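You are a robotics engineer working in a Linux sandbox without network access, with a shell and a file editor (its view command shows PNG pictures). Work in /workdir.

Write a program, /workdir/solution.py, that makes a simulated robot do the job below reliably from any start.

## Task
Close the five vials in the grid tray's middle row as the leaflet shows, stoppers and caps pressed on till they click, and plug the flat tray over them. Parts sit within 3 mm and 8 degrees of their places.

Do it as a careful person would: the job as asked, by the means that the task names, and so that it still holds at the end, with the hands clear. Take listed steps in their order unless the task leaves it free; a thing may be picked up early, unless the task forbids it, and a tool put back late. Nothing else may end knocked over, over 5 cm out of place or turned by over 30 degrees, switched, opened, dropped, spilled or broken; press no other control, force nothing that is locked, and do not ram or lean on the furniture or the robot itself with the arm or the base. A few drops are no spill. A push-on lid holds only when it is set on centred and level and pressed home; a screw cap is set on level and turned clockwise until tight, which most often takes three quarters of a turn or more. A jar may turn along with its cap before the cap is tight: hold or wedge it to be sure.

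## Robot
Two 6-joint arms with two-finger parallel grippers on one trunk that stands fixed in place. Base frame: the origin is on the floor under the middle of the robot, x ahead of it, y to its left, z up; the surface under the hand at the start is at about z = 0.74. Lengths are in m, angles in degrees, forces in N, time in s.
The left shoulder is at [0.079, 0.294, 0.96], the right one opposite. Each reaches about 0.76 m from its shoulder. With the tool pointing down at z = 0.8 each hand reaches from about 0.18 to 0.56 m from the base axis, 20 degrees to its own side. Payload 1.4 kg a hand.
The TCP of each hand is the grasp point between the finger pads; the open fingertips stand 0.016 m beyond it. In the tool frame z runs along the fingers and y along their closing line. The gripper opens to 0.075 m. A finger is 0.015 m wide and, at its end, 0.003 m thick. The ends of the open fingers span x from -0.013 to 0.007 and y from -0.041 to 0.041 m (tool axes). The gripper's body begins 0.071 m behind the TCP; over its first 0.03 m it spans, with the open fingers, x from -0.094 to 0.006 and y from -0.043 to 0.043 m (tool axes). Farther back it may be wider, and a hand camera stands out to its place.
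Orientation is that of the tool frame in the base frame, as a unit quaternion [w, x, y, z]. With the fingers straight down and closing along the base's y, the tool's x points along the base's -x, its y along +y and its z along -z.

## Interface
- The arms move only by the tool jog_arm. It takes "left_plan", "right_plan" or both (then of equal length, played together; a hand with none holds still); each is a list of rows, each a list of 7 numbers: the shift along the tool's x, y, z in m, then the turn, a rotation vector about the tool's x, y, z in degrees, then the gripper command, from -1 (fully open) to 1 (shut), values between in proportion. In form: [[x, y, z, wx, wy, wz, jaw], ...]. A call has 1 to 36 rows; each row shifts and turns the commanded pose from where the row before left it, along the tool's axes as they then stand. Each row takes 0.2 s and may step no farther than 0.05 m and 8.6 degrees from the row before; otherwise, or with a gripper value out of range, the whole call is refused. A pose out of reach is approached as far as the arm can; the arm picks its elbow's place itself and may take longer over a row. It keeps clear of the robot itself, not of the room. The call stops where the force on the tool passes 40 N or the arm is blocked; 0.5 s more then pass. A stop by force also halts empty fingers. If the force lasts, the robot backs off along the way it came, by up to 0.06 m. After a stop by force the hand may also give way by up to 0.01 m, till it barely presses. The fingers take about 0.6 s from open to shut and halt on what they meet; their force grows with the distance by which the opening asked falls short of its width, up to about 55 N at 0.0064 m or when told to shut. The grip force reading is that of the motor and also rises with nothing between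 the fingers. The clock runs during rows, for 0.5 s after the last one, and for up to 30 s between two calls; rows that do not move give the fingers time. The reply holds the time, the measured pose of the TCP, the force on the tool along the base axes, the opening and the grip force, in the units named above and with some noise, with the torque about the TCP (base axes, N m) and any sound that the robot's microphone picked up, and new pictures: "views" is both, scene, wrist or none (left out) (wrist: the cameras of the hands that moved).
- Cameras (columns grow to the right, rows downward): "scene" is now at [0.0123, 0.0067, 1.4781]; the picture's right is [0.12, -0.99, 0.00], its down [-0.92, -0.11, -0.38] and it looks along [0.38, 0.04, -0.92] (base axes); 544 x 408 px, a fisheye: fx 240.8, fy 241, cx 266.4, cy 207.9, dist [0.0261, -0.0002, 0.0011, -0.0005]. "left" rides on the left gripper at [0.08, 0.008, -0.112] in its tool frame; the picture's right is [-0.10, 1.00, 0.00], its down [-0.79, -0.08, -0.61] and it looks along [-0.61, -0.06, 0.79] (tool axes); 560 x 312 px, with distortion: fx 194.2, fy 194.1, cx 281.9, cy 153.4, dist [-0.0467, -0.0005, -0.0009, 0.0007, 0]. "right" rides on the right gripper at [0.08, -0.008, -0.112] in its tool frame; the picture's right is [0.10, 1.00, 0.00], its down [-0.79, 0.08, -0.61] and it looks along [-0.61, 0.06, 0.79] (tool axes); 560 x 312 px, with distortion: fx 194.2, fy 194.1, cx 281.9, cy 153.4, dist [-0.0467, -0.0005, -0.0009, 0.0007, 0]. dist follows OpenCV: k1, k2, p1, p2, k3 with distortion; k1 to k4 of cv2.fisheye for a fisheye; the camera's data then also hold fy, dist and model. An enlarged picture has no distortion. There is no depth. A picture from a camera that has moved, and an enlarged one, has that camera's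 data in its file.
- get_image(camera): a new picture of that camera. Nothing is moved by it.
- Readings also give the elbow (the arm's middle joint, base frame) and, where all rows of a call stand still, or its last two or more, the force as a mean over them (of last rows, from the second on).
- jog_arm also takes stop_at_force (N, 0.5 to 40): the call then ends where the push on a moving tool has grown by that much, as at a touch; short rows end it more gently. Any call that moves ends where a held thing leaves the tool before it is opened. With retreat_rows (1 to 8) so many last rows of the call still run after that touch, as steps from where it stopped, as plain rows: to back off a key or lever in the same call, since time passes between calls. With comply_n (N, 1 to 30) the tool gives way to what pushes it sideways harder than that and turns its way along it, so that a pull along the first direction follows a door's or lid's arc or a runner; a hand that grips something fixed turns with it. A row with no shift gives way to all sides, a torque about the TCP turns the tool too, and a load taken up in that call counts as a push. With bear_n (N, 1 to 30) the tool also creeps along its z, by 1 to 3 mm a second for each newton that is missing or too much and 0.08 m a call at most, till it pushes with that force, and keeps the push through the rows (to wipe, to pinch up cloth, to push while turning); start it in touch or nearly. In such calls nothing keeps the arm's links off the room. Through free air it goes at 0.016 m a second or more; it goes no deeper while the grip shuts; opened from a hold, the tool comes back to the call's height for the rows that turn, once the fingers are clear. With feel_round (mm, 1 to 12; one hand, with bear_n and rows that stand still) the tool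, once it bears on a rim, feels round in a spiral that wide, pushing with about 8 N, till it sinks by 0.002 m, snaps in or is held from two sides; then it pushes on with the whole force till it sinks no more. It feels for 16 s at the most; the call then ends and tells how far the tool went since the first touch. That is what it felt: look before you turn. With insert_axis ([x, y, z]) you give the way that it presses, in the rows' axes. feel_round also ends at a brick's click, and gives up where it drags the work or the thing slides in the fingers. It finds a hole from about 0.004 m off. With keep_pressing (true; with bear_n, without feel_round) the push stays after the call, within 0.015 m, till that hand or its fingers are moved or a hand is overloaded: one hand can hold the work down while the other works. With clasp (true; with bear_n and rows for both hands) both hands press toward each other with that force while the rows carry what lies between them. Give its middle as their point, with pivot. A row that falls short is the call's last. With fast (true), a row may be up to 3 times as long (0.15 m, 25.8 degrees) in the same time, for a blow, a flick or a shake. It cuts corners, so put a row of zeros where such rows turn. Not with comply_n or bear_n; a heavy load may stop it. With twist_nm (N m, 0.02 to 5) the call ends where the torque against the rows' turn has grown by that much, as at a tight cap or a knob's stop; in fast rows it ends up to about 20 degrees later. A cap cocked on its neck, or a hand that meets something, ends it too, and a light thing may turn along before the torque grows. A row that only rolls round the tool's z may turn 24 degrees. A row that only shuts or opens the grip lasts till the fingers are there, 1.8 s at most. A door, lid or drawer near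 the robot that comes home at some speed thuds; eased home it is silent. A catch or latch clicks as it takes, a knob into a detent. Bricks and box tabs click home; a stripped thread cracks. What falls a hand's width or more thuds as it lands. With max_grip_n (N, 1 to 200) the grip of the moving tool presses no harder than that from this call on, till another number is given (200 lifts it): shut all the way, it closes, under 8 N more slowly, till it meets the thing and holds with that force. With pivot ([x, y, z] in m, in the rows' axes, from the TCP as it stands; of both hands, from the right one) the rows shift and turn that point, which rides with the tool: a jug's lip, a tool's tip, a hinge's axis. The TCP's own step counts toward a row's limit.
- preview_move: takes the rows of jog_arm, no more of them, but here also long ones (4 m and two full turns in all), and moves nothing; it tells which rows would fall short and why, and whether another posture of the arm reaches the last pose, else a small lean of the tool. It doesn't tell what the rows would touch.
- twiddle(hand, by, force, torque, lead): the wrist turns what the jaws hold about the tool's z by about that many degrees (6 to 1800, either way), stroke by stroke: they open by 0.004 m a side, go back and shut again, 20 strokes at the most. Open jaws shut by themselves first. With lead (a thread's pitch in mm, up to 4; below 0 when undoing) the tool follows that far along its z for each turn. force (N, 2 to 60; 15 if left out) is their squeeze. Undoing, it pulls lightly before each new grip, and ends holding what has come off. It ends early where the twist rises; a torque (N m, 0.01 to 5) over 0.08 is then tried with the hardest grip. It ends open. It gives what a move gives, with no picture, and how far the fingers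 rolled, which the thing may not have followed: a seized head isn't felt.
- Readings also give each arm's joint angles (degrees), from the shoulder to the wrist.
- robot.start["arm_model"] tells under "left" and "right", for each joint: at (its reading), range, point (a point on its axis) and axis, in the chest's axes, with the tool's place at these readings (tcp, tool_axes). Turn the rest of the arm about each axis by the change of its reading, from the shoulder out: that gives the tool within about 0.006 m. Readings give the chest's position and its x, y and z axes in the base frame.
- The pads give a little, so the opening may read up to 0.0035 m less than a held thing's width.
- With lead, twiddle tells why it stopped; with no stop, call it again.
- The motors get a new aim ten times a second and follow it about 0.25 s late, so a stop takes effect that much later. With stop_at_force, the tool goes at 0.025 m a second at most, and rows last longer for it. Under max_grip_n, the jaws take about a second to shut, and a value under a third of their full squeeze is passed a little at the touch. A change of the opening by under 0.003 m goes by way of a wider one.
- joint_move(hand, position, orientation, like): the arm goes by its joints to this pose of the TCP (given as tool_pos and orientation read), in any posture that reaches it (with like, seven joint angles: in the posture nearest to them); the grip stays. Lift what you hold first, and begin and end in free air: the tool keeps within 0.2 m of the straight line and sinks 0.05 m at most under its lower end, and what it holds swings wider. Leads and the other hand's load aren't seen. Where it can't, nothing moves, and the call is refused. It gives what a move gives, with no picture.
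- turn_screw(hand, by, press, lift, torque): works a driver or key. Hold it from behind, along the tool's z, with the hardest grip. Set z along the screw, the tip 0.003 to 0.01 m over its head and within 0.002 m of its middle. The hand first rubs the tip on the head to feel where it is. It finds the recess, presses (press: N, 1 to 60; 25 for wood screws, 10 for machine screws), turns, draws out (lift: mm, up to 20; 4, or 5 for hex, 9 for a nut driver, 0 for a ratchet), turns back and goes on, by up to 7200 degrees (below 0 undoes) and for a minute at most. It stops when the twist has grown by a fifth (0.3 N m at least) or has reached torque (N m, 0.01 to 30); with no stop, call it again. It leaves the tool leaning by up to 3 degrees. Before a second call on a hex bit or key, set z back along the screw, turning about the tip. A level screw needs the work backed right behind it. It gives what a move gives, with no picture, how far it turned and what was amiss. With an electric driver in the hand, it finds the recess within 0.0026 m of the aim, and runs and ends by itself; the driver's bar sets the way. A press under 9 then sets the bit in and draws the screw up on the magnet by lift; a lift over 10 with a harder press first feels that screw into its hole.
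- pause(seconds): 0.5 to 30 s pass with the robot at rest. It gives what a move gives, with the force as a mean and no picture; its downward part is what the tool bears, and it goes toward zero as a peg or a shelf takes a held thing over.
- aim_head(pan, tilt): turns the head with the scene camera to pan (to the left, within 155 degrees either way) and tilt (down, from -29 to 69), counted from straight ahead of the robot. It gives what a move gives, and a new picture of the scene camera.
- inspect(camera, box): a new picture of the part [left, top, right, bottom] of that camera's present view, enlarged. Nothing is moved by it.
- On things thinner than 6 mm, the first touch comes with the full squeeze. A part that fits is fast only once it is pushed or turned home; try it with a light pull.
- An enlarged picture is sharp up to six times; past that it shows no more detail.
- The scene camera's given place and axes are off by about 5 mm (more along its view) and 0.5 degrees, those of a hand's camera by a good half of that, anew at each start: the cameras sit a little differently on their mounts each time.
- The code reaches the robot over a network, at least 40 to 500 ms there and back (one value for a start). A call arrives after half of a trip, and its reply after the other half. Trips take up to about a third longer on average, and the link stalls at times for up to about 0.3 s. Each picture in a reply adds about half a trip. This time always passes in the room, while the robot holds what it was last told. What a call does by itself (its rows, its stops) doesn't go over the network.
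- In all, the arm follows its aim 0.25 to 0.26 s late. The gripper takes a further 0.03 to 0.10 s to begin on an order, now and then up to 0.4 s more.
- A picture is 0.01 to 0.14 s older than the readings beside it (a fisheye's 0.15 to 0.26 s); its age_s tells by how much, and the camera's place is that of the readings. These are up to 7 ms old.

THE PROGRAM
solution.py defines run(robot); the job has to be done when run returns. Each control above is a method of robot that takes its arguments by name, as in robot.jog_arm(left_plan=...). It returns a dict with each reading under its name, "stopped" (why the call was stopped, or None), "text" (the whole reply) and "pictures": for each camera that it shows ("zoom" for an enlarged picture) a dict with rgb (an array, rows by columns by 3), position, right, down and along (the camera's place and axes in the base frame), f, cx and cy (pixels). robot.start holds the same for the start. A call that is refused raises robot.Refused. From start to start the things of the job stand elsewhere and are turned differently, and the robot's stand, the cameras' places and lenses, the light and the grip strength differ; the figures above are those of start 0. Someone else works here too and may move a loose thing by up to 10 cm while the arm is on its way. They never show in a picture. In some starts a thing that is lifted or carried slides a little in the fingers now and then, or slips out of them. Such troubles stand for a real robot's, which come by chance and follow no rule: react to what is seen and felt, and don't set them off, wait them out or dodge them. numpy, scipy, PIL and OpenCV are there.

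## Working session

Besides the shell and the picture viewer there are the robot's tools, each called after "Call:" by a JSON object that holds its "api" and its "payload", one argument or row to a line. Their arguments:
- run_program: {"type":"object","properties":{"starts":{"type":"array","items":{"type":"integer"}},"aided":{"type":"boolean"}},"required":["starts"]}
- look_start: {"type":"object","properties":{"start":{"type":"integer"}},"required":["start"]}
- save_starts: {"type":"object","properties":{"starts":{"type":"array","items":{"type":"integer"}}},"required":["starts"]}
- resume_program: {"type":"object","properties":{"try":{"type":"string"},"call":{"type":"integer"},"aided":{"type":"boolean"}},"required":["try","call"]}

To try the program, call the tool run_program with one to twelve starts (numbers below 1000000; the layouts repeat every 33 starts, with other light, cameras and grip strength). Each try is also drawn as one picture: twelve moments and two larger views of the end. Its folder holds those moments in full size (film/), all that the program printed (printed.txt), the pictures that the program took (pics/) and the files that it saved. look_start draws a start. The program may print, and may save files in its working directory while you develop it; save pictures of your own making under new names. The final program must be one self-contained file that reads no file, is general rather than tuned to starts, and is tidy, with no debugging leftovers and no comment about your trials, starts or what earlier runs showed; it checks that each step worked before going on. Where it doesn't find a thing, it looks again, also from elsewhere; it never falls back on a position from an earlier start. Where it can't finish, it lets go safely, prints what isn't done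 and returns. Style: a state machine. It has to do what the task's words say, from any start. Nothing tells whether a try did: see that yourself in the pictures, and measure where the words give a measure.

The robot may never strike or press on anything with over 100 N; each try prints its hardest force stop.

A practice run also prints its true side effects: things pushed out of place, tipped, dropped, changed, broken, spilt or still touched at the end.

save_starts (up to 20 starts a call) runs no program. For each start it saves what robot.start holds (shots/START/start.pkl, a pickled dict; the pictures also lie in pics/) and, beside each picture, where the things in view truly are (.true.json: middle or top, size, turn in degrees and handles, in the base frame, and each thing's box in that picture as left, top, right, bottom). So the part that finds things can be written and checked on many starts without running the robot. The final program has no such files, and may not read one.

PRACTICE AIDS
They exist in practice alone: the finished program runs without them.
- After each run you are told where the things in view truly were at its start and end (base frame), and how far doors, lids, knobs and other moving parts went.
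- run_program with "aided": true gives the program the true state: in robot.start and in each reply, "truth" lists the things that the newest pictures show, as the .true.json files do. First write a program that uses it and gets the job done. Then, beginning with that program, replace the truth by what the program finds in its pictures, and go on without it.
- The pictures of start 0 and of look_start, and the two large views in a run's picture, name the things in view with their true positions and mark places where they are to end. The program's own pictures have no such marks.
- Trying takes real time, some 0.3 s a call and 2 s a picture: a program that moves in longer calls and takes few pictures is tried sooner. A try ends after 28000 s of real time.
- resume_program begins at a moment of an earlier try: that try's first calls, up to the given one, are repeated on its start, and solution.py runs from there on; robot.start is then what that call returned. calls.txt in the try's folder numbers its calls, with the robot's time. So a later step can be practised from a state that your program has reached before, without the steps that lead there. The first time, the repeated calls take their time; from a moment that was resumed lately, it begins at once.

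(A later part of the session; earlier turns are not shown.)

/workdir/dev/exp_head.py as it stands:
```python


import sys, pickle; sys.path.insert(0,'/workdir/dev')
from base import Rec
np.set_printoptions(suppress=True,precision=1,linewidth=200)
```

```bash
cd /workdir && cat src/30_arm.py src/40_planning.py
```

```text
# ---------------------------------------------------------------- arms

SHOULDER, UPPER_ARM, FOREARM, WRIST = 0.02 * X, 0.264 * Z, 0.245 * X + 0.06 * Z, 0.074 * X
LINKS = ((Z, SHOULDER), (Y, UPPER_ARM), (Y, FOREARM), (Y, WRIST), (Z, 0 * X), (X, 0 * X))
FLANGE = spun(Y, np.pi / 2) @ Pose([0.044, 0, 0.1663])
LOWEST_ANGLES = np.array([-135, -12, -60, -83, -72, -112]) * DEG
HIGHEST_ANGLES = np.array([135, 110, 62, 83, 72, 112]) * DEG
STIFFNESS = np.array([80, 100, 100, 10, 10, 10])


def link_frames(angles):
    """The frames at the ends of an arm's links, from its base."""
    steps = (spun(axis, angle) @ Pose(link) for (axis, link), angle in zip(LINKS, np.moveaxis(angles, -1, 0)))
    return list(itertools.accumulate(steps, Pose.__matmul__))


def joint_angles(tool):
    """The angles, elbow up, for a tool pose given from the arm's base; out of reach the arm comes out straight."""
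    wrist = tool @ FLANGE.inverse
    swing = bearing(wrist.p)
    wrist = spun(Z, -swing) @ wrist
    R = wrist.R
    pitch, roll = np.arctan2(-R[..., 2, 0], R[..., 0, 0]), np.arctan2(-R[..., 1, 2], R[..., 1, 1])
    span = wrist.p - SHOULDER - spun(Y, pitch)(WRIST)
    upper, fore = norm(UPPER_ARM), norm(FOREARM)
    bend = np.arccos(np.clip((norm(span) ** 2 - upper ** 2 - fore ** 2) / (2 * upper * fore), -1, 1))
    shoulder = np.arctan2(span[..., 0], span[..., 2]) - np.arctan2(fore * np.sin(bend), upper + fore * np.cos(bend))
    elbow = bend - np.arctan2(FOREARM[0], FOREARM[2])
    return np.stack([swing, shoulder, elbow, pitch - shoulder - elbow, np.arcsin(R[..., 1, 0].clip(-1, 1)), roll], -1)


def slack(angles):
    """How far the joints are from the nearest end of their ranges."""
    return np.minimum(angles - LOWEST_ANGLES, HIGHEST_ANGLES - angles).min(-1)


def rows_between(start, goal, jaw, pace):
    shift, spin = goal.p - start.p, turn_of(start.R.T @ goal.R)
    count = int(np.ceil(max(1, norm(shift) / pace, norm(spin) / min(8 * DEG, 5 * pace))))
    return [[*map(float, shift @ start.R @ turn(spin * i / count) / count), *map(float, spin / count / DEG), jaw]
            for i in range(count)]


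class Kinematics:
    """Where the tool truly is at the angles that the motors read.

    The errors are: the joints' zeros, their sag, a shift and turn at the tool, and those of the head camera's frame.
    """
    SPREAD = np.r_[np.array([1.2, 1.5, 1.5, 3, 2, 3, 0.6, 0.6, 0.6, 0.4, 0.5]) * DEG,
                   [0.7 * MM] * 3, [0.3 * DEG] * 3, 8 * MM, 8 * MM, 2 * MM, 0.4 * DEG]
    USUAL_SAG = np.array([0.4, 0.3, 0.6, 0.9, 0.5]) * DEG

    def __init__(self, base, errors=0 * SPREAD):
        self.errors = errors
        self.base = spun(Z, errors[20]) @ Pose(base) + errors[17:20]
        self.tip = Pose().stepped(errors[11:17])

    def bend(self, angles):
        _, upper, elbow, wrist, yaw, _ = np.moveaxis(angles, -1, 0)
        fore, pitch = np.cos(upper + elbow - 0.24), upper + elbow + wrist
        k = self.errors[6:11] + self.USUAL_SAG
        return self.errors[:6] + np.stack([0 * yaw, k[0] * np.sin(upper) + k[1] * fore, k[2] * fore,
                                           k[3] * np.cos(pitch) * np.cos(yaw), -k[4] * np.sin(pitch) * np.sin(yaw),
                                           0 * yaw], -1)

    def tool(self, angles):
        return self.base @ link_frames(angles + self.bend(angles))[-1] @ FLANGE @ self.tip

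    def solve(self, tool):
        bent = joint_angles(self.base.inverse @ tool @ self.tip.inverse)
        return bent - self.bend(bent - self.bend(bent))

    def balls(self, angles, hand):
        """The balls of a hand, and some for the forearm, at each row of angles."""
        _, elbow, wrist, _, _, last = link_frames(angles + self.bend(angles))
        forearm = self.base(np.linspace(wrist.p, elbow.p, 6, axis=1)[:, :3])
        return np.concatenate([placed(self.base @ last @ FLANGE @ self.tip, hand),
                               np.insert(forearm, 3, 42 * MM, axis=2)], 1)


class Arm:
    """One arm, moved in true poses: a model fitted to its camera's pictures corrects the readings."""

    def __init__(self, robot, side):
        self.robot, self.side = robot, side
        joints = np.array(robot.start["arm_model"][side]["point"]) + robot.start["chest position"]
        self.base = np.r_[joints[0, :2], joints[1, 2]]
        self.model = Kinematics(self.base)
        self.sightings, self.calibrated, self.snapped = [], False, False
        self.take(robot.start)
        self.aim, self.asked_opening = self.read, self.opening
        self.lens = robot.start["pictures"][side]
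        self.given_mount = self.mount = self.read.inverse @ View(self.lens).pose
        outward = np.sign(self.base[1])
        self.park = leaning(65 * DEG * outward, 10 * DEG) + self.base + [0.1, 0.25 * outward, 0.04]

    def take(self, reply):
        w, x, y, z = reply[self.side + "_orientation"]
        self.read = Pose(reply[self.side + "_tool_pos"], Rotation.from_quat([x, y, z, w]).as_matrix())
        self.opening = reply[self.side + "_gripper_width"]
        self.force = np.array(reply.get(self.side + "_mean force", reply[self.side + "_ft_force"]))
        self.snapped |= any(sound in str(reply.get("heard")) for sound in ("snap", "click"))
        self.reply = reply

    @property
    def angles(self):
        return joint_angles(self.read + -self.base)

    @property
    def pose(self):
        return self.model.tool(self.angles)

    def reading(self, angles):
        return link_frames(angles)[-1] @ FLANGE + self.base

    def learn(self, landmark, seen):
        """Refits the model, given where a landmark is and where it now seems to be; gives the sightings' misses."""
        self.sightings.append((self.angles, self.pose.inverse @ seen))
        angles, from_tool = zip(*self.sightings)
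        angles, from_tool = np.array(angles), Pose.stack(from_tool)
        weight = np.r_[[1 / MM] * 3, [4 / DEG] * 3]

        def misses(errors):
            return ((Kinematics(self.base, errors).tool(angles) @ from_tool).step_to(landmark) * weight).ravel()

        for scale in (5.0, 1.2):
            self.model = Kinematics(self.base, robust_fit(misses, self.model.errors, Kinematics.SPREAD * scale, scale))
        return norm(misses(self.model.errors).reshape(-1, 6)[:, :3]) * MM

    def drive(self, legs, rest=0, **options):
        """Takes the commanded pose through pairs of an aim and a pace, and then stands still for `rest` rows."""
        jaw, rows = float(np.clip(1 - 2 * self.asked_opening / FULLY_OPEN, -1, 1)), []
        for aim, pace in legs:
            rows += rows_between(self.aim, aim, jaw, pace)
            self.aim = aim
        rows += [[0, 0, 0, 0, 0, 0, jaw]] * rest
        for first in range(0, len(rows), 36):
            self.take(self.robot.jog_arm(**{self.side + "_plan": rows[first:first + 36]}, **options))
            if self.reply["stopped"] or "out of reach" in self.reply["text"]:
                self.aim = self.read
                raise Trouble(f"the {self.side} arm stopped short ({self.reply['stopped'] or 'out of reach'})")

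    def follow(self, route, rest=0):
        """Moves through free air along pairs of joint angles and a pace."""
        self.drive([(self.reading(angles), pace) for angles, pace in route], rest)
        self.aim = self.aim.stepped(0.3 * self.aim.step_to(self.read))

    def nudge(self, step, pace=6 * MM, rest=1):
        """Adds a shift, or a shift and a turn, to the commanded pose."""
        self.drive([(self.aim.stepped(np.r_[step, np.zeros(6 - len(step))]), pace)], rest)

    def slide(self, goal, pace=8 * MM, rest=1):
        """Moves straight to a pose near by."""
        self.nudge(self.read.step_to(self.reading(self.model.solve(goal))), pace, rest)

    def settle(self, goal, within, point=np.zeros(3), tries=6):
        """Corrects for the joints' friction till a point of the tool is where it would be at `goal`."""
        for _ in range(tries):
            miss, spin = goal(point) - self.pose(point), self.pose.step_to(goal)[3:]
            if norm(miss / within) < 1 and norm(spin) < 1.2 * DEG:
                return
            self.nudge(np.r_[0.7 * miss, 0.4 * spin])

    def give(self, point, force):
        """The step of the commanded pose by which the soft joints press a point of the tool with that force."""
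        moved = self.reading(self.angles + 1e-5 * np.eye(6))
        torques = (moved(point) - self.read(point)) @ force / 1e-5
        return torques / STIFFNESS @ self.read.step_to(moved) / 1e-5

    def wiggle(self, radius):
        ring = np.r_[0.6 * circle(5), circle(7), [0 * X]] * radius
        self.drive([(self.aim + shift, 10 * MM) for shift in ring])

    def relax(self):
        self.drive([(self.read, 8 * MM)])

    def grip(self, opening, force=200):
        self.asked_opening = min(opening, FULLY_OPEN)
        self.drive([], 3, max_grip_n=force)

    def as_view(self, picture):
        view = View(picture)
        self.read = view.pose @ self.given_mount.inverse
        view.tool = self.pose
        view.pose = view.tool @ self.mount
        for slab in finger_slabs(self.opening, 0.8 * MM):
            view.mask(view.tool(slab))
        return view

    def look(self):
        return self.as_view(self.robot.get_image(camera=self.side)["pictures"][self.side])

    def enlarge(self, point, radius):
        box = View(self.lens, self.pose @ self.mount).box_around(point, radius)
        return self.robot.inspect(camera=self.side, box=box)["pictures"]["zoom"]

    def look_at(self, point, radius):
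        return self.as_view(self.enlarge(point, radius))

    def find_mount(self):
        """Finds where the camera sits from a picture of the open fingertips."""
        view = View(self.enlarge(self.pose(Z * 8 * MM), 32 * MM), self.given_mount)
        match = best_of(match_edges(view, darkness(view.rgb), fingertips_outline, Pose(shift * MM * X),
                                    [0.02] * 3 + [0.5 * DEG] * 3, (6 * MM, 3 * MM, MM, 0, 0), 0.12) for shift in (0, 4, -4))
        if match.share > 0.6:
            self.mount = match.pose.inverse @ self.given_mount
        return match.share > 0.6


# ---------------------------------------------------------------- routes and grips

ROOMY = 60 * MM
FINGER_PLAY = 14 * MM


def clearance(balls, things, most=ROOMY):
    """The least gap, up to `most`, between each set of balls and the things."""
    centres, radii = balls[..., :3], balls[..., 3]
    low, high = (centres - radii[..., None]).min(1) - most, (centres + radii[..., None]).max(1) + most
    gaps = np.full(len(balls), most)
    for shape, pose in things:
        corners = pose(shape.points)
        near = ((low < corners.max(0)) & (high > corners.min(0))).all(1)
        gaps[near] = np.minimum(gaps[near], (shape.distance(pose.inverse(centres[near])) - radii[near]).min(1))
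    return gaps


def headroom(balls):
    return (balls[..., 2] - balls[..., 3]).min(1) - TABLE


def raised(arm, angles, level):
    """The angles that have the tool at least at that level, and no nearer the arm's base than need be."""
    tool = arm.model.tool(angles)
    pulls = np.outer(np.r_[0:0.2:0.015, 0:-0.1:-0.02], unit((arm.base - tool.p) * [1, 1, 0]))
    options = arm.model.solve(tool + pulls + Z * max(level - tool.p[2], 0))
    return next(iter(options[slack(options) >= min(slack(angles) - 1e-3, 0)]), angles)


def find_route(arm, goal, things, hand, margin):
    """The lowest way to `goal` that keeps `margin` from all things but near its ends, else the one that is least tight."""
    ends, routes = (arm.angles, arm.model.solve(goal)), []
    for level, inward in itertools.product(TABLE + np.array([0, 0.09, 0.12, 0.15, 0.19, 0.25, 0.33]), (0, 0.25)):
        first, last = (raised(arm, end, level) for end in ends)
        middle = raised(arm, (first + last) / 2 + inward * np.array([0, -1, 1, 0, 0, 0]), level)
        corners = np.array([ends[0], first, middle.clip(LOWEST_ANGLES, HIGHEST_ANGLES), last, ends[1]])
        angles = np.concatenate([np.linspace(a, b, 2 + int(abs(b - a).max() / DEG)) for a, b in zip(corners, corners[1:])])
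        balls = arm.model.balls(angles, hand)
        way = np.r_[0, np.cumsum(norm(np.diff(balls[..., :3], axis=0)).max(1))]
        gaps = np.minimum(clearance(balls, things), headroom(balls))
        wanted = np.minimum(margin, np.minimum(gaps[0] + 0.2 * way, gaps[-1] + 0.2 * (way[-1] - way)))
        routes.append(((wanted - gaps).max(), angles, way, gaps))
        if routes[-1][0] < 2 * MM:
            break
    _, angles, way, gaps = min(routes, key=lambda route: route[0])
    if gaps.min() < min(0, gaps[0], gaps[-1]) - 2 * MM:
        raise Trouble(f"there is no free way for the {arm.side} arm")
    paces = np.clip(0.55 * minimum_filter1d(gaps, 7), 7 * MM, 30 * MM)
    rows = np.r_[0, np.cumsum(np.diff(way) / paces[1:])]
    marks = np.linspace(0, rows[-1], 2 + int(rows[-1]))[1:]
    return [(each, 45 * MM) for each in np.stack([np.interp(marks, rows, joint) for joint in angles.T], 1)]


def travel(arm, goal, things, load=np.zeros((0, 4)), margin=22 * MM, rest=2):
    hand = np.r_[hand_balls(max(arm.opening, arm.asked_opening)), load]
    arm.follow(find_route(arm, goal, things, hand, margin), rest)


def lookouts(arm, points, things, margin, random):
    """Joint angles, of many kinds, at which the hand is in free air and its camera has most of the points in sight."""
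    count, middle = 4000, points.mean(0)
    heading, pitch, roll = random.uniform([-50, 0, -75], [50, 70, 75], (count, 3)).T * DEG
    tools = leaning(bearing(middle - arm.base) + heading, pitch) @ spun(Z, roll)
    tools += middle - (tools @ arm.mount @ Pose(random.uniform([-0.08, -0.09, 0.16], [0.08, 0.02, 0.3], (count, 3)))).p
    angles = arm.model.solve(tools)
    tools, angles = tools[slack(angles) > 5 * DEG], angles[slack(angles) > 5 * DEG]
    view = View(arm.lens, arm.mount)
    for slab in finger_slabs(FULLY_OPEN, MM):
        view.mask(slab)
    balls = arm.model.balls(angles, hand_balls(FULLY_OPEN))
    return angles[(view.shows(view.project(tools.inverse(points))).mean(1) > 0.8)
                  & (unit(tools(arm.mount.p) - middle)[:, 2] > 0.45)
                  & (np.minimum(clearance(balls, things), headroom(balls)) >= margin)]


# For each of the grips: what it costs the arm at one place, and how the part's frame is best turned there.
Reach = namedtuple("Reach", "arm grips costs parts")
# Who takes the part, from where and how; then where it goes, and to which seat (None: onto the table).
Plan = namedtuple("Plan", "cost arm part grip target seat")
NO_PLAN = Plan(np.inf, None, None, None, None, None)


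def cost_of(plan):
    return plan.cost


class Planner:
    """Chooses arm and grip for parts of one kind, by way of the table where no single grip will do."""
    EASY = 7.0
    REGRIP_COST = 3.0

    def __init__(self, scene, kind, random, noise):
        self.scene, self.kind, self.random, self.noise = scene, kind, random, noise

    def efforts(self, arm, poses, grips, things):
        """For each pose of the part and each grip, at the best of the part's like turns: the cost and the part's pose."""
        parts = poses[:, None, None] @ self.kind.turns[None, None]
        tools = parts @ grips.poses[None, :, None]
        costs = self.noise * self.random.random(tools.p.shape[:-1])
        for each in (tools, tools + self.kind.way_out(tools)):
            for width in np.unique(grips.widths):
                open_ones = np.isfinite(costs) & (grips.widths == width)[:, None]
                costs[open_ones] += self.awkwardness(arm, each[open_ones], min(width + FINGER_PLAY, FULLY_OPEN), things) / 2
        return costs.min(2), poses[:, None] @ self.kind.turns[costs.argmin(2)]

    @staticmethod
    def awkwardness(arm, tools, opening, things):
        """Grows as the joints near their ends and the hand nears the things; infinite where a pose cannot be taken."""
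        costs, hand = np.full(len(tools), np.inf), hand_balls(opening)
        angles = arm.model.solve(tools)
        able = np.flatnonzero(slack(angles) > 0)
        balls = arm.model.balls(angles[able], hand)
        able, balls = able[headroom(balls) > 0], balls[headroom(balls) > 0]
        gaps = np.minimum(clearance(balls, things, 25 * MM), headroom(balls[:, np.flatnonzero(hand[:, 2] < -30 * MM)]))
        costs[able] = np.where(gaps > 0, 6 * np.exp(-gaps / (5 * MM)) + 3 * np.exp(-slack(angles[able]) / (8 * DEG)), np.inf)
        return costs

    def reaches(self, arms, poses, grips):
        """The ways of every arm to have the part at each of the poses."""
        return [[Reach(arm, grips, *(each[0] for each in self.efforts(arm, pose[None], grips, self.scene.without(pose.p))))
                 for arm in arms] for pose in poses]

    @staticmethod
    def direct(takes, gives, seat):
        """The best plan in which one arm keeps one grip."""
        plans = []
        for take, give in itertools.product(takes, gives):
            if take.arm is give.arm:
                costs = take.costs + take.grips.costs + give.costs
                best = costs.argmin()
                plans.append(Plan(costs[best], take.arm, take.parts[best], take.grips.only(best), give.parts[best], seat))
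        return min(plans, key=cost_of)

    def free_places(self, things):
        """Random poses in which the part could lie on the table."""
        count, chart, rests = 6000, self.scene.map, Pose.stack([self.kind.resting(tilt) for tilt in self.kind.rests])
        poses = spun(Z, self.random.uniform(0, 2 * np.pi, count)) @ rests[self.random.integers(len(rests), size=count)]
        poses += self.random.uniform([0.25, -0.4, TABLE], [0.62, 0.4, TABLE], (count, 3))
        balls = placed(poses, self.kind.shape.balls)
        on_table = chart.value(cv2.erode(chart.top, np.ones((41, 41))), balls[..., :3] * [1, 1, 0] + Z * TABLE).all(1)
        return poses[on_table][clearance(balls[on_table], things, 20 * MM) >= 20 * MM][:3000 // (len(self.kind.turns) + 8)]

    def likeliest(self, reach):
        """A few of the cheapest grips, with their costs."""
        costs = reach.costs + reach.grips.costs
        few = np.argsort(costs + 2 * self.random.random(len(costs)))[:120 // (len(self.kind.turns) + 2) + 6]
        return few, costs[few]

    def by_the_table(self, takes, gives):
        """The first leg of the best plan in which the part is set down once."""
        things = self.scene.without(takes[0].parts[0].p)
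        places, plans = self.free_places(things), [NO_PLAN]
        onward = np.full(len(places), np.inf)
        for give in gives:
            few, costs = self.likeliest(give)
            onward = np.minimum(onward, (self.efforts(give.arm, places, give.grips.only(few), things)[0] + costs).min(1))
        places, onward = places[np.isfinite(onward)], onward[np.isfinite(onward)]
        for take in takes if len(places) else ():
            few, costs = self.likeliest(take)
            efforts, targets = self.efforts(take.arm, places, take.grips.only(few), things)
            totals = efforts + costs + (onward + places.tilt + self.REGRIP_COST)[:, None]
            place, grip = np.unravel_index(totals.argmin(), totals.shape)
            plans.append(Plan(totals.min(), take.arm, take.parts[few[grip]], take.grips.only(few[grip]), targets[place, grip], None))
        return min(plans, key=cost_of)

    def choose(self, arms, parts, seats):
        """The next move, given the loose parts' poses and a dict of the seats that wait for one."""
        takes, gives = self.reaches(arms, parts, self.kind.grips), self.reaches(arms, seats.values(), self.kind.grips)
        plans = [[self.direct(take, give, seat) for give, seat in zip(gives, seats)] for take in takes]
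        costs = np.array([[plan.cost for plan in row] for row in plans])
        part, seat = min(zip(*linear_sum_assignment(costs.clip(0, 2 * self.EASY))), key=costs.__getitem__)
        return self.improved(plans[part][seat], takes[part], gives[seat])

    def improved(self, plan, takes, gives):
        for patience in range(4):
            if plan.cost > self.EASY + 1.5 * patience:
                plan = min(plan, self.by_the_table(takes, gives), key=cost_of)
        return plan
```

```bash
cd /workdir && cat src/50_handling.py src/60_job.py dev/trace.py dev/build.sh
```

```text
# ---------------------------------------------------------------- close work under a hand's camera

FINE = 0.5 * MM


def sight_tray(arm, guess):
    """The grid tray's pose as the arm finds it from where it is."""
    view, spread = arm.look(), [0.03, 0.03, 0.02, 0.03, 0.03, 0.1]
    image, guesses = whiteness(view.rgb), guess + np.outer(both_ways(9 * MM, 3 * MM), Z)
    start = seek(view, image, tray_outline, guesses, disc(np.eye(3), 15 * MM, 2 * MM), 2 * MM, 0.03)
    match = match_edges(view, image, tray_outline, start, spread, (3 * MM, 1.5 * MM, 0, 0), 0.08)
    if match.share < 0.7:
        match = best_of([match, find_tray(view, guess.p, 0.15, spread) or match])
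    if match.share < 0.45:
        raise Trouble("the hand's camera does not find the grid tray")
    return match.pose


def sight_part(arm, kind, guesses, radius, spread, axes=np.eye(3), above=-np.inf):
    """The match of a part that lies within `radius` of one of the guesses; only what is `above` that height of it counts."""
    view = arm.look_at(guesses[0](kind.shape.centre), 0.9 * kind.shape.size + radius + MM)
    image, outline = kind.feature(view.rgb), partial(kind.outline, above=above)
    start = seek(view, image, outline, guesses, disc(view.pose.R, radius, FINE), FINE, kind.contrast)
    return match_edges(view, image, outline, start, spread, (1.4 * FINE, FINE, 0.6 * FINE), kind.contrast, axes,
                       centre=kind.shape.centre)


def sight_resting(arm, kind, guess, radius):
    guesses = guess + np.outer(both_ways(12 * MM, 3 * MM), unit(guess.p - arm.pose(arm.mount.p)))
    match = sight_part(arm, kind, guesses, radius, [0.02, 0.02, 0.012, 0.01, 0.01, 1e-4])
    if match.share < 0.5:
        raise Trouble(f"the {kind.name} is not where it was seen")
    return match.pose


def sight_held(arm, kind, held):
    """The part's pose in the tool's frame; its distance from the camera is taken to be as it was."""
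    middle = arm.pose @ Pose(held(kind.shape.centre))
    along = unit(middle.p - arm.pose(arm.mount.p))
    across = unit(np.cross(along, arm.pose.R[:, 0]))
    guesses = middle @ spun(Y, both_ways(24 * DEG, 2 * DEG)) @ middle.inverse @ arm.pose @ held
    match = sight_part(arm, kind, guesses, 5 * MM, [0.01, 0.002, 0.0005, 0.005, 0.05, 0.005],
                       np.c_[np.cross(across, along), across, along])
    return arm.pose.inverse @ match.pose if match.share > 0.45 else held


def lower(arm, point, target, touch, inside, push):
    """Lowers a point of the tool toward `target` and presses it down with `push`, or till there is a click.

    What stops it between the levels `touch` and `inside` is taken for a rim: there it presses lightly, and wiggles.
    """
    pressed, before, wiggles, free = 0.0, np.inf, [4 * MM, 2.5 * MM], arm.force[2]
    for _ in range(45):
        at = arm.pose(point)
        blocked, on_rim = at[2] < touch and before - at[2] < MM, at[2] > inside
        before, free = at[2], arm.force[2] if at[2] > touch else free
        if arm.snapped or at[2] < target[2] - 12 * MM or arm.force[2] - free > push + 10:
            return
        if blocked and pressed >= (RIM_PUSH if on_rim else push):
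            if not (on_rim and wiggles):
                return
            arm.wiggle(wiggles.pop())
            continue
        step = arm.give(point, -PUSH_STEP * Z) if blocked else np.r_[-2 * MM * Z, 0, 0, 0]
        pressed += PUSH_STEP * blocked
        arm.nudge(step + np.r_[0.5 * (target - at)[:2], 0, 0, 0, 0], rest=0)


# ---------------------------------------------------------------- the job, as a state machine

State = Enum("State", "SURVEY CHOOSE CALIBRATE PICK CARRY FIT PRESS CHECK SET_DOWN RECOVER FINISH DONE")


class Job:
    """Each state is the method of its name, which returns the next state. A Trouble leads to RECOVER."""
    PATIENCE = 8
    # Where to try again, in mm, along the camera's line of sight and across it.
    TRIAL_OFFSETS = ((0, 0), (0, 0), (-1.2, 0), (1.2, 0), (-2.4, 0), (2.4, 0), (0, 1.2), (0, -1.2))

    def __init__(self, robot):
        self.robot, self.random = robot, np.random.default_rng(1)
        self.arms = [Arm(robot, side) for side in ("left", "right")]
        self.stacks, self.covered = np.zeros(5, int), False
        self.scene, self.plan, self.held, self.tray = None, NO_PLAN, None, None
        self.troubles = 0

    def run(self, state=State.SURVEY):
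        while state is not State.DONE:
            try:
                state = getattr(self, state.name.lower())()
            except (Trouble, self.robot.Refused) as trouble:
                print(f"{state.name.lower()}: {trouble}")
                self.troubles += 1
                state = State.RECOVER if self.troubles <= self.PATIENCE else State.FINISH

    @property
    def kind(self):
        return (*SMALL_PARTS, COVERS)[self.stacks.min()]

    @property
    def arm(self):
        return self.plan.arm

    @property
    def things(self):
        return self.scene.things if self.scene else [Thing(TRUNK, Pose())]

    @property
    def seat(self):
        """The pose in which the part is home, on the tray as the hand's camera last saw it."""
        return self.tray @ self.scene.tray.inverse @ self.plan.target

    def tool_over_seat(self, height):
        """The tool's pose that has the held part's foot at that height over the tray."""
        return self.seat @ self.held.inverse + Z * (height - self.kind.home)

    def park(self):
        for arm in self.arms:
            if norm(arm.pose.p - arm.park.p) > 0.04:
                travel(arm, arm.park, self.things)

    def bring(self, tool):
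        load = placed(self.held, self.kind.shape.balls)
        travel(self.arm, tool, self.scene.without(self.plan.part.p), load)
        self.check_grip()

    def check_grip(self):
        if not -5 * MM < self.arm.opening - self.plan.grip.widths < 3 * MM:
            self.held = None
            raise Trouble(f"the {self.kind.name} is not in the grip")

    def release(self):
        self.arm.grip(self.arm.opening + 10 * MM)
        self.held = None
        self.arm.nudge(self.kind.way_out(self.arm.pose))

    def survey(self):
        self.park()
        whole = View(self.robot.aim_head(pan=0, tilt=66)["pictures"]["scene"])
        boxes = [whole.box_around(WORKSPACE_MIDDLE + [x, y, 0], 0.21) for x in (-0.19, 0.12) for y in (0.36, 0.01, -0.34)]
        tiles = [View(self.robot.inspect(camera="scene", box=box)["pictures"]["zoom"]) for box in boxes]
        self.scene = Scene([whole] + tiles, self.stacks)
        return State.CHOOSE

    def choose(self):
        kind, tray = self.kind, self.scene.tray
        if kind is COVERS:
            return State.FINISH
        if not self.scene.loose(kind):
            raise Trouble(f"no {kind.name} is to be seen")
        seats = {seat: tray @ Pose(HOLES[seat] + Z * kind.home) for seat in np.flatnonzero(self.stacks == self.stacks.min())}
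        self.plan = Planner(self.scene, kind, self.random, 0.5 * self.troubles).choose(self.arms, self.scene.loose(kind), seats)
        if not np.isfinite(self.plan.cost):
            raise Trouble(f"no {kind.name} can be reached")
        return State.PICK if self.arm.calibrated else State.CALIBRATE

    def calibrate(self):
        """Looks at the grid tray from postures that differ widely, and fits the arm's model to what is seen."""
        arm, tray = self.arm, self.scene.tray
        arm.asked_opening = FULLY_OPEN
        visited, mounted = [], False
        while len(arm.sightings) < 7 and len(visited) < 12:
            margin = 55 * MM if len(arm.sightings) < 3 else 35 * MM
            options = lookouts(arm, tray(HOLES), self.things, margin, self.random)
            novelty = norm(options[:, None] - visited).min(1) if visited else -norm(options - options.mean(0))
            visited.append(options[novelty.argmax()])
            travel(arm, arm.model.tool(visited[-1]), self.things, margin=margin, rest=5)
            mounted = mounted or arm.find_mount()
            match = find_tray(arm.look(), tray.p, 0.05, [0.05] * 3 + [0.1] * 3)
            if mounted and match:
                misses = arm.learn(tray, match.pose)
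        arm.calibrated = len(arm.sightings) >= 5 and np.median(misses) < 2.5 * MM
        if not arm.calibrated:
            arm.sightings, arm.model = [], Kinematics(arm.base)
            raise Trouble(f"the {arm.side} hand's views of the grid tray do not agree")
        return State.SURVEY

    def pick(self):
        arm, kind, part, grip = self.arm, self.kind, self.plan.part, self.plan.grip.poses
        way_out, pads = kind.way_out(part @ grip), Z * 10 * MM
        arm.asked_opening = self.plan.grip.widths + FINGER_PLAY
        travel(arm, part @ grip + way_out, self.things, rest=4)
        part = sight_resting(arm, kind, part, 14 * MM)
        arm.settle(part @ grip + 0.8 * way_out, np.array([1.5, 1.5, 4]) * MM, pads, 4)
        arm.slide(part @ grip + 0.15 * way_out, rest=2)
        part = sight_resting(arm, kind, part, 4 * MM)
        arm.settle(part @ grip, 0.9 * MM, pads, 10)
        arm.grip(0, kind.squeeze)
        self.check_grip()
        held = arm.pose.inverse @ part
        self.held = sight_held(arm, kind, held + Y * -held(kind.shape.centre)[1])
        arm.nudge(Z * 20 * MM, rest=0)
        return State.SET_DOWN if self.plan.seat is None else State.CARRY

    def carry(self):
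        self.tray = self.scene.tray
        self.bring(self.tool_over_seat(55 * MM))
        self.tray = sight_tray(self.arm, self.tray)
        if norm(self.seat.p - self.plan.target.p) > 15 * MM:
            raise Trouble("the grid tray has been moved")
        return State.FIT

    def fit(self):
        arm, kind = self.arm, self.kind
        arm.snapped = False
        for offset in self.TRIAL_OFFSETS:
            arm.slide(self.tool_over_seat(kind.entry + 8 * MM), rest=3)
            self.check_grip()
            self.tray = sight_tray(arm, self.tray)
            self.held = sight_held(arm, kind, self.held)
            shift = spun(Z, bearing(self.seat.p - arm.pose(arm.mount.p)))(np.r_[offset, 0] * MM)
            arm.settle(self.tool_over_seat(kind.entry + 6 * MM) + shift, np.array([0.8, 0.8, 2.5]) * MM, self.held.p)
            entry = self.seat.p[2] + kind.entry - kind.home
            lower(arm, self.held.p, self.seat.p + shift, entry + MM, entry - 4.5 * MM, kind.push)
            self.tray = sight_tray(arm, self.tray)
            self.held = sight_held(arm, kind, self.held)
            short = (arm.pose @ self.held).p[2] - self.seat.p[2]
            arm.relax()
            if arm.snapped or short < kind.leeway:
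                self.release()
                return State.CHECK if arm.snapped or kind is VIALS else State.PRESS
        raise Trouble(f"the {kind.name} does not go home")

    def press(self):
        arm, kind = self.arm, self.kind
        arm.grip(4 * MM)
        tips = finger_section(0, 0, 0)
        tip, top = tips[arm.pose(tips)[:, 2].argmin()], self.seat(Z * kind.shape.height)
        for push in (12, 18, 22):
            above = arm.pose + (top + 10 * MM * Z - arm.pose(tip))
            arm.slide(above)
            arm.settle(above, np.array([1, 1, 3]) * MM, tip)
            lower(arm, tip, top, top[2] + 5 * MM, np.inf, push)
            arm.relax()
            if arm.snapped:
                break
        arm.nudge(40 * MM * Z)
        if not arm.snapped:
            raise Trouble(f"the {kind.name} does not click")
        return State.CHECK

    def check(self):
        kind = self.kind
        self.tray = sight_tray(self.arm, self.tray)
        sight_part(self.arm, kind, self.seat, 3 * MM, [0.004, 0.004, 0.01, 0.1, 0.1, 1e-4], above=(kind.entry - kind.home) * (kind is not CAPS) - MM)
        self.stacks[self.plan.seat] += 1
        self.troubles = 0
        return State.SURVEY

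    def set_down(self):
        return self.put_on_table(self.plan.target)

    def put_on_table(self, place):
        arm, tool = self.arm, place @ self.held.inverse
        self.bring(tool + 20 * MM * Z)
        arm.settle(tool + 12 * MM * Z, 3 * MM)
        lower(arm, np.zeros(3), tool.p, tool.p[2] + 5 * MM, np.inf, RIM_PUSH)
        arm.relax()
        self.release()
        return State.SURVEY

    def recover(self):
        if self.held is not None:
            return self.put_on_table(self.plan.part)
        return State.SURVEY

    def finish(self):
        self.park()
        print(self.stacks)
        return State.DONE


def run(robot):
    Job(robot).run()
import time as _t
_J=[None]; _R=[None]
def _truth(name,near):
    r=_R[0].last_truth or []
    c=[t for t in r if t['name'].endswith(name)]
    return min(c,key=lambda t:norm(np.array(t['centre'])-near),default=None)
_me=match_edges; _M=[]
def _caller(skip):
    f=sys._getframe(2); names=[]
    while f:
        if f.f_code.co_name not in skip: names.append(f.f_code.co_name)
        f=f.f_back
    return names[:2]
def _note(view,outline,guess,m):
    fn,who=_caller(('best_of','<genexpr>','<listcomp>','sight_part','match_edges'))
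    d=guess.step_to(m.pose); print(f'    #{_R[0].n} {fn[6:]}',d[:3]*1e3,d[3:]/DEG,'tilt %.1f'%(m.pose.tilt/DEG),round(m.share,2),m.count)
    _R[0].note('match',dict(n=_R[0].n,cam=(view.pose.p,view.pose.R),tool=(view.tool.p,view.tool.R),guess=(guess.p,guess.R),pose=(m.pose.p,m.pose.R),share=m.share,who=who,fn=fn,kind=_J[0].kind.name,pts=m.pose(outline(m.pose.inverse(view.pose.p))[0]),clear=np.packbits(view.clear)))
def match_edges(view,image,outline,guess,*a,**k):
    m=_me(view,image,outline,guess,*a,**k)
    if view.tool is not None:
        name=sys._getframe(1).f_code.co_name
        if name=='<genexpr>': _M.append((view,outline,guess,m))
        elif name!='find_tray': _note(view,outline,guess,m)
    return m
_bo=best_of
def best_of(ms):
    _M.clear(); b=_bo(ms)
    for e in _M:
        if e[3] is b: _note(*e)
    _M.clear(); return b
def _wrap(name):
    f=getattr(Job,name)
    def g(self,*a,**k):
        print(f'#{_R[0].n} t={max(x.reply["t"] for x in self.arms):.0f} {name.upper()} {self.kind.name} {self.stacks}',flush=True)
        if name in ('survey','choose','pick','fit','recover','carry','set_down'): _save(self,f'job_{_R[0].n}_{name}.pkl')
        r=f(self,*a,**k)
        if name=='choose' and self.plan.arm:
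            p=self.plan; print('   plan',p.arm.side,'seat',p.seat,'cost %.1f'%p.cost,'part',p.part.p*1e3,'tilt %.0f'%(p.part.tilt/DEG),'slant %.0f'%(180-p.grip.poses.tilt/DEG),p.grip.poses.p*1e3,(p.arm.model.solve(p.part@p.grip.poses)/DEG).round(),(p.arm.model.solve(p.target@p.grip.poses)/DEG).round())
        if name=='survey': print('   seen',[len(self.scene.loose(k)) for k in (*SMALL_PARTS,COVERS)],'tray',self.scene.tray.p*1e3,'%.1f'%(bearing(self.scene.tray.R[:,0])/DEG))
        if name=='calibrate': print('   errors',self.arm.model.errors[:11]/DEG,self.arm.model.errors[17:20]*1e3,'mount',(self.arm.mount.p-self.arm.given_mount.p)*1e3)
        return r
    setattr(Job,name,g)
for _s in State:
    if _s is not State.DONE: _wrap(_s.name.lower())
_learn=Arm.learn
def _l(self,p,q):
    before=norm(q.p-p.p); m=_learn(self,p,q); print('   learn %.1f'%(before*1e3),m*1e3); return m
Arm.learn=_l
_lower=lower
def lower(arm,point,target,*a,**k):
    n=arm.drive; out=[]; R0=arm.pose; F=spun(Z,bearing(target-arm.pose(arm.mount.p))).R
    def nn(legs,*a,**k):
        tag='W' if len(legs)>1 else 'P' if norm(arm.aim.step_to(legs[0][0])[3:])>1e-6 else ''
        n(legs,*a,**k); d=(arm.pose(point)-target)@F*1e3; out.append(tag+'(%.1f %.1f %.1f|%.0f%s)'%(*d,arm.force[2],' '+arm.reply['heard'] if 'heard' in arm.reply else ''))
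    arm.drive=nn
    try: return _lower(arm,point,target,*a,**k)
    finally: del arm.drive; print('    lower',*out,'turn %.1f'%(norm(R0.step_to(arm.pose)[3:])/DEG),'w %.1f'%(arm.opening*1e3))
_SING={n:v for n,v in list(globals().items()) if isinstance(v,(Kind,Shape))}
def _save(job,path):
    import gzip
    class P(pickle.Pickler):
        def persistent_id(s,o):
            if o is _R[0]: return 'robot'
            if isinstance(o,TableMap): return ('map',{k:(v.astype('uint8') if k=='rgb' else v) for k,v in o.__dict__.items() if k in ('size','focal','centre','model','dist','pose','top','tool')})
            if isinstance(o,(Kind,Shape)): return next((n for n,v in _SING.items() if v is o),None)
            if isinstance(o,type) and globals().get(o.__name__) is o: return o.__name__
    with gzip.open(path,'wb',1) as f: P(f).dump(job)
def _load(path):
    import gzip
    class U(pickle.Unpickler):
        def persistent_load(s,i):
            if isinstance(i,tuple): m=TableMap.__new__(TableMap); m.__dict__.update(i[1]); return m
            return _R[0] if i=='robot' else globals()[i]
    with gzip.open(path,'rb') as f: return U(f).load()
def setup(job): return State.SURVEY
RESUME=None
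def run(robot):
    _R[0]=robot=Rec(robot)
    if RESUME:
        import glob; run_,n,name=RESUME; _J[0]=_load(f'/workdir/runs/{run_}/job_{n}_{name}.pkl'); setup(_J[0]); st=State[name.upper()]
    else: _J[0]=Job(robot); st=setup(_J[0])
    _J[0].run(st); print(' '*3000+'\nEND',_J[0].stacks,_J[0].covered)
#!/bin/bash
cd /workdir; cat src/*.py > solution.py
if [ -n "$1" ]; then cat dev/exp_head.py "$@" >> solution.py; fi
python3 -m py_compile solution.py
```

```bash
cd /workdir && cat src/10_geometry.py
```

```text
"""Closes five vials in the grid tray's middle row and plugs the cover tray over them."""
import itertools
from collections import Counter, namedtuple
from dataclasses import dataclass
from enum import Enum
from functools import partial

import cv2
import numpy as np
from scipy.ndimage import map_coordinates, minimum_filter1d
from scipy.optimize import linear_sum_assignment
from scipy.spatial.transform import Rotation

MM = 1e-3
DEG = np.pi / 180
X, Y, Z = np.eye(3)
TABLE = 0.74


class Trouble(Exception):
    """A step did not work out as expected."""


# ---------------------------------------------------------------- geometry

def norm(v):
    return np.linalg.norm(v, axis=-1)


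def unit(v):
    return v / (norm(v)[..., None] + 1e-12)


def wrap(angle, period=2 * np.pi):
    return (angle + period / 2) % period - period / 2


def bearing(v):
    return np.arctan2(v[..., 1], v[..., 0])


def turn(rotvec):
    return Rotation.from_rotvec(np.array(rotvec).reshape(-1, 3)).as_matrix().reshape(np.shape(rotvec) + (3,))


def turn_of(matrix):
    return Rotation.from_matrix(matrix.reshape(-1, 3, 3)).as_rotvec().reshape(matrix.shape[:-1])


def combinations(*values):
    """One flat array for each list of values; together they run through every combination."""
    return [each.ravel() for each in np.meshgrid(*values, indexing="ij")]


def circle(count):
    angle = (np.arange(count) + 0.5) * 2 * np.pi / count
    return np.c_[np.cos(angle), np.sin(angle), np.zeros(count)]


def beyond(a, b):
    """The signed distance from a body that is bounded by two surfaces at right angles, given those from each."""
    return np.where((a > 0) & (b > 0), np.hypot(a, b), np.maximum(a, b))


class Pose:
    """A rigid placement, or an array of them; calling it carries points from its own frame to the outer one."""

    def __init__(self, p=(0.0, 0.0, 0.0), R=np.eye(3)):
        count = np.broadcast_shapes(np.shape(p)[:-1], np.shape(R)[:-2])
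        self.p, self.R = np.zeros(count + (3,)) + p, np.zeros(count + (3, 3)) + R

    @staticmethod
    def stack(poses):
        return Pose(np.concatenate([pose.p.reshape(-1, 3) for pose in poses]),
                    np.concatenate([pose.R.reshape(-1, 3, 3) for pose in poses]))

    def __call__(self, points):
        return points @ self.R.swapaxes(-1, -2) + (self.p if np.ndim(points) == 1 else self.p[..., None, :])

    def __matmul__(self, other):
        return Pose((self.R @ other.p[..., None])[..., 0] + self.p, self.R @ other.R)

    def __add__(self, shift):
        return Pose(self.p + shift, self.R)

    def __getitem__(self, index):
        return Pose(self.p[index], self.R[index])

    def __len__(self):
        return len(self.p)

    @property
    def inverse(self):
        return Pose(R=self.R.swapaxes(-1, -2)) @ Pose(-self.p)

    @property
    def axis(self):
        return self.R[..., 2]

    @property
    def tilt(self):
        return np.arccos(np.clip(self.R[..., 2, 2], -1, 1))

    def stepped(self, step):
        return Pose(self.p + step[..., :3], turn(step[..., 3:]) @ self.R)

    def step_to(self, other):
        return np.concatenate([other.p - self.p, turn_of(other.R @ self.R.swapaxes(-1, -2))], -1)


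def spun(axis, angle):
    return Pose(R=turn(np.multiply.outer(angle, axis)))


def leaning(heading, pitch):
    """The tool with a level closing line and the fingers `pitch` off straight down, toward `heading`."""
    return spun(Z, heading) @ spun(Y, np.pi - pitch)


def robust_fit(residual, x, spread, scale, rounds=3):
    """Gauss-Newton with Cauchy weights and a zero-mean prior of the given spread."""
    for _ in range(rounds):
        r = residual(x)
        jacobian = np.stack([(residual(x + 1e-6 * e) - r) / 1e-6 for e in np.eye(len(x))], 1)
        weighted = jacobian.T / (scale ** 2 + r ** 2)
        x = x - np.linalg.solve(weighted @ jacobian + np.diag(spread ** -2.0), weighted @ r + x / spread ** 2)
    return x


# ---------------------------------------------------------------- pictures

class View:
    """A picture with its lens and the pose (right, down, along) of its camera."""

    def __init__(self, picture, pose=None):
        self.rgb = np.asarray(picture["rgb"], np.float32)
        self.size = np.array(self.rgb.shape[1::-1])
        self.focal = np.array([picture["f"], picture.get("fy", picture["f"])])
        self.centre = np.array([picture["cx"], picture["cy"]]) - 0.5
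        self.model = picture.get("model")
        self.dist = np.array(picture.get("dist", ()), float)
        u, _, v = np.linalg.svd(np.array([picture[axis] for axis in ("right", "down", "along")]).T)
        self.pose = Pose(picture["position"], u @ v) if pose is None else pose
        self.clear = np.pad(np.ones(self.size[::-1] - 6, np.uint8), 3)
        self.tool = None

    def pixels(self, flat):
        """Pixels of points on the camera's plane at unit depth."""
        k, r2 = self.dist, (flat ** 2).sum(-1, keepdims=True)
        if self.model == "fisheye":
            r = np.sqrt(r2) + 1e-12
            a = np.arctan(r)
            flat = flat * a / r * (1 + k[0] * a ** 2 + k[1] * a ** 4 + k[2] * a ** 6 + k[3] * a ** 8)
        elif len(k):
            r2 = np.minimum(r2, 5.0)
            skew = k[[3, 2]]
            flat = flat * (1 + k[0] * r2 + k[1] * r2 ** 2 + k[4] * r2 ** 3 + 2 * (flat @ skew)[..., None]) + skew * r2
        return self.centre + self.focal * flat

    def flat(self, pixels):
        flat = (np.asarray(pixels, float) - self.centre) / self.focal
        if not len(self.dist):
            return flat
        undistort = cv2.fisheye.undistortPoints if self.model == "fisheye" else cv2.undistortPoints
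        return undistort(flat.reshape(-1, 1, 2), np.eye(3), self.dist).reshape(flat.shape)

    def project(self, points):
        local = (np.asarray(points) - self.pose.p) @ self.pose.R
        return self.pixels(local[..., :2] / np.maximum(local[..., 2:], 1e-3))

    def on_level(self, pixels, height):
        flat = self.flat(pixels)
        rays = np.concatenate([flat, np.ones_like(flat[..., :1])], -1) @ self.pose.R.T
        return self.pose.p + rays * (height - self.pose.p[2]) / rays[..., 2:]

    def shows(self, pixels):
        at = np.clip(pixels + 0.5, 0, self.size - 1).astype(int)
        return self.clear[at[..., 1], at[..., 0]] > 0

    def mask(self, corners, border=0):
        """Leaves the part of the picture that a convex body takes up, and `border` pixels more, out of all matching."""
        hull = cv2.convexHull(self.project(corners).clip(-5000, 5000).round().astype(np.int32))
        cv2.fillConvexPoly(self.clear, hull, 0)
        cv2.polylines(self.clear, [hull], True, 0, 2 * border + 1)

    def hide(self, shape, pose, border=2):
        for block in shape.blocks:
            self.mask(pose(block.points), border)

    def sample(self, points):
        """Colours at a grid of points in the room; zero outside the picture."""
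        return cv2.remap(self.rgb, self.project(points).astype(np.float32), None, cv2.INTER_LINEAR)

    def scale_at(self, point):
        """Pixels per metre at a point."""
        return self.focal[0] / max((point - self.pose.p) @ self.pose.R[:, 2], 0.02)

    def box_around(self, point, radius):
        """The box whose enlargement shows `radius` round the point."""
        local = self.pose.inverse(point)
        middle, half = local[:2] / local[2], radius / local[2]
        wanted = np.r_[middle - half, middle + half]
        box = np.r_[self.pixels(middle) - 5, self.pixels(middle) + 5]
        gain = 0.7 * self.focal[0] / (1 + (middle @ middle + half if self.model == "fisheye" else 0))
        for _ in range(12):
            corners = self.flat(box[[[0, 1], [2, 1], [0, 3], [2, 3]]])
            box += gain * (wanted - np.r_[corners.min(0), corners.max(0)])
            box = np.clip(box, [0, 0, 16, 16], np.r_[self.size - 16, self.size])
        return [int(round(v)) for v in box]


def blueness(rgb):
    return (rgb[..., 2] - rgb[..., 1]) / 100


def darkness(rgb):
    return -np.sqrt(np.maximum(rgb[..., 1], 0) / 30)


def whiteness(rgb):
    return rgb.min(-1) / 150


def greyness(rgb):
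    return 4 * (rgb[..., 0] - rgb[..., 1]) / (rgb[..., 1] + 30)


def colours(rgb):
    """Brightness and two hues, for glass, whose edges may go either way."""
    red, green, blue = np.moveaxis(np.log(np.maximum(rgb, 0) + 20), -1, 0)
    return np.dstack([green, 2 * (red - green), 2 * (blue - green)])


def find_edges(image, pixels, normals, reach):
    """Along each normal: the offset of the steepest fall (of colour pictures, change) and its size."""
    pace = 0.25 if reach <= 4 else 0.5
    gap = int(round(2 / pace))
    offsets = np.arange(-reach - 1, reach + 1.01, pace)
    at = pixels[:, None] + normals[:, None] * offsets[:, None]
    layers = np.moveaxis(np.atleast_3d(image), 2, 0)
    profiles = np.stack([map_coordinates(layer, [at[..., 1], at[..., 0]], order=1, mode="nearest")
                         for layer in layers], -1)
    fall = profiles[:, :-gap] - profiles[:, gap:]
    fall = fall[..., 0] if len(layers) == 1 else norm(fall)
    offsets = offsets[gap // 2:-gap // 2]
    peak = (fall * (1 - 0.4 * (offsets / reach) ** 2)).argmax(1)
    size = fall[np.arange(len(peak)), peak]
    weight = np.clip(fall - 0.5 * size[:, None], 0, None) * (abs(offsets - offsets[peak, None]) < 2.5) + 1e-9
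    return weight @ offsets / weight.sum(1), size


def drawn(view, outline, pose):
    """A model's edge points, their pixels and their outward normals in the picture."""
    eye = pose.inverse(view.pose.p)
    points, outward = outline(eye)
    ahead = (pose(points) - view.pose.p) @ view.pose.axis > 15 * MM
    points, outward = points[ahead], outward[ahead]
    pixels = view.project(pose(points))
    along = view.project(pose(points + 1e-5 * unit(np.cross(points - eye, outward)))) - pixels
    return points, pixels, unit(np.c_[along[:, 1], -along[:, 0]])


def seek(view, image, outline, guesses, shifts, pace, contrast):
    """Of the guesses, each moved by all the shifts, which are `pace` apart: the pose that meets most edges.

    Guesses count a little less the farther they are turned from the first.
    """
    down, right = np.gradient(np.atleast_3d(cv2.GaussianBlur(image, (0, 0), 0.8)), axis=(0, 1))
    power = 1 if image.ndim == 2 else 2
    fall = ((-right - 1j * down) ** power).sum(2) * view.clear
    fall = (fall / (abs(fall) + (contrast / power ** 2) ** power)).astype(np.complex64)
    fall = cv2.GaussianBlur(fall[..., None].view(np.float32), (0, 0), 0.6 * pace * view.scale_at(guesses.p[0]))
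    found = []
    for guess in guesses:
        points, _, normals = (each[::1 + len(each) // 150] for each in drawn(view, outline, guess))
        at = np.clip(view.project(guess(points) + shifts[:, None]) + 0.5, 0, view.size - 1).astype(int)
        scores = (fall.view(np.complex64)[at[..., 1], at[..., 0], 0] @ (normals @ [1, -1j]) ** power).real
        trust = 1 - 0.04 * np.tanh(norm(guesses[0].step_to(guess)[3:]) / (10 * DEG))
        found.append((trust * scores.max() / max(len(points), 1), guess + shifts[scores.argmax()]))
    return max(found, key=lambda each: each[0])[1]


def disc(axes, radius, pace):
    """Shifts all over a disc in the plane of the first two axes."""
    steps = np.arange(-(radius // pace), radius // pace + 1) * pace
    shifts = np.stack(combinations(steps, steps), -1)
    return shifts[norm(shifts) <= radius] @ axes[:, :2].T


def both_ways(most, pace):
    """Zero, and then steps to either side."""
    return np.r_[0, np.outer(np.arange(pace, 1.001 * most, pace), [1, -1]).ravel()]


class Match(namedtuple("Match", "pose share count")):
    """A fitted pose, with the share and the number of the model's edge points that the picture bears out."""

    @property
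    def merit(self):
        return self.count * self.share


def best_of(matches):
    return max(matches, key=lambda match: match.merit, default=Match(None, 0.0, 0))


def match_edges(view, image, outline, guess, spread, reaches, contrast, axes=np.eye(3), start=None, centre=np.zeros(3)):
    """Moves a model from `guess`, or from `start`, till its edges lie on those of the picture.

    `outline(eye)` gives edge points and their outward normals in the model's frame. `spread` tells how far
    `guess` may be off along `axes` and about them at the model's `centre`; `reaches` are the rounds' search widths.
    """
    frame, pivot, back = np.kron(np.eye(2), axes), guess @ Pose(centre), Pose(-centre)
    x = np.zeros(6) if start is None else frame.T @ pivot.step_to(start @ Pose(centre))
    scale = view.scale_at(pivot.p)
    share, count = 0.0, 0
    for reach in reaches:
        reach = max(2.0, np.ceil(reach * scale))
        points, pixels, normals = drawn(view, outline, pivot.stepped(frame @ x) @ back)
        keep = view.shows(pixels)
        if keep.sum() < 12:
            return Match(guess, 0.0, 0)
        points, pixels, normals = points[keep] - centre, pixels[keep], normals[keep]
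        offset, size = find_edges(image, pixels, normals, reach)
        found, edges = size > contrast, pixels + normals * offset[:, None]

        def residual(trial):
            moved = view.project(pivot.stepped(frame @ trial)(points[found]))
            return ((moved - edges[found]) * normals[found]).sum(1)

        x = robust_fit(residual, x, np.asarray(spread) / 3, reach / 4)
        count = int((abs(residual(x)) < max(0.8, 0.2 * MM * scale)).sum())
        share = count / len(points)
    return Match(pivot.stepped(frame @ x) @ back, share, count)


class Block:
    """A convex body: a level rectangle grown by the radii of (radius, height) pairs. All are given in mm."""

    def __init__(self, *profile, half=(0, 0), at=(0, 0)):
        radii, heights = np.array(profile, float).T * MM
        ring = circle(64)
        core = (np.r_[at, 0] + np.sign(ring) * np.r_[half, 0]) * MM
        self.points = np.concatenate([core + ring * r + Z * h for r, h in zip(radii, heights)])
        self.centre = np.r_[np.array(at) * MM, heights[[0, -1]].mean()]
        self.half = np.r_[np.array(half) * MM, np.ptp(heights) / 2]
        self.radius = radii.max()

    def distance(self, points):
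        dx, dy, dz = np.moveaxis(abs(points - self.centre) - self.half, -1, 0)
        return beyond(beyond(dx, dy) - self.radius, dz)

    def balls(self):
        """Rows (x, y, z, radius) of balls that roughly fill the block."""
        half = np.maximum(self.half - Z * 0.6 * self.radius, 0)
        spans = [c + np.linspace(-h, h, 1 + int(np.ceil(h / (9 * MM)))) for c, h in zip(self.centre, half)]
        return np.stack(combinations(*spans, self.radius), -1)

    def rim(self, eye):
        """Corners of the silhouette, and the outward normals of the planes through its sides and the eye."""
        across = np.linalg.svd((self.centre - eye)[None])[2]
        local = (self.points - eye) @ across.T
        corners = self.points[cv2.convexHull((local[:, 1:] / local[:, :1]).astype(np.float32), returnPoints=False)[:, 0]]
        normals = unit(np.cross(corners - eye, np.roll(corners, -1, 0) - corners))
        return corners, normals * np.sign(normals @ (eye - self.centre))[:, None]


class Shape:
    """A union of blocks."""

    def __init__(self, *blocks, pace=0.7 * MM):
        self.blocks, self.pace = blocks, pace
        self.points = np.concatenate([block.points for block in blocks])
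        self.centre = (self.points.min(0) + self.points.max(0)) / 2
        self.size = norm(self.points - self.centre).max()
        self.height = self.points[:, 2].max()
        self.balls = np.concatenate([block.balls() for block in blocks])

    def distance(self, points):
        return np.min([block.distance(points) for block in self.blocks], 0)

    def outline(self, eye):
        """Points and normals of the silhouette as seen from `eye`."""
        rims = [block.rim(eye) for block in self.blocks]
        parts = []
        for corners, normals in rims:
            sides = np.roll(corners, -1, 0) - corners
            ends = np.cumsum(norm(sides))
            along = np.arange(self.pace / 2, ends[-1], self.pace)
            side = np.searchsorted(ends, along)
            points = corners[side] + sides[side] + unit(sides[side]) * (along - ends[side])[:, None]
            free = np.all([((points + 0.1 * MM * normals[side] - eye) @ other.T).max(1) > 0 for _, other in rims], 0)
            parts.append((points[free], normals[side[free]]))
        return joined(parts)


def placed(pose, balls):
    centres = pose(balls[:, :3])
    return np.concatenate([centres, np.broadcast_to(balls[:, 3:], centres[..., :1].shape)], -1)


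def joined(outlines):
    return tuple(np.concatenate(each) for each in zip(*outlines))
```

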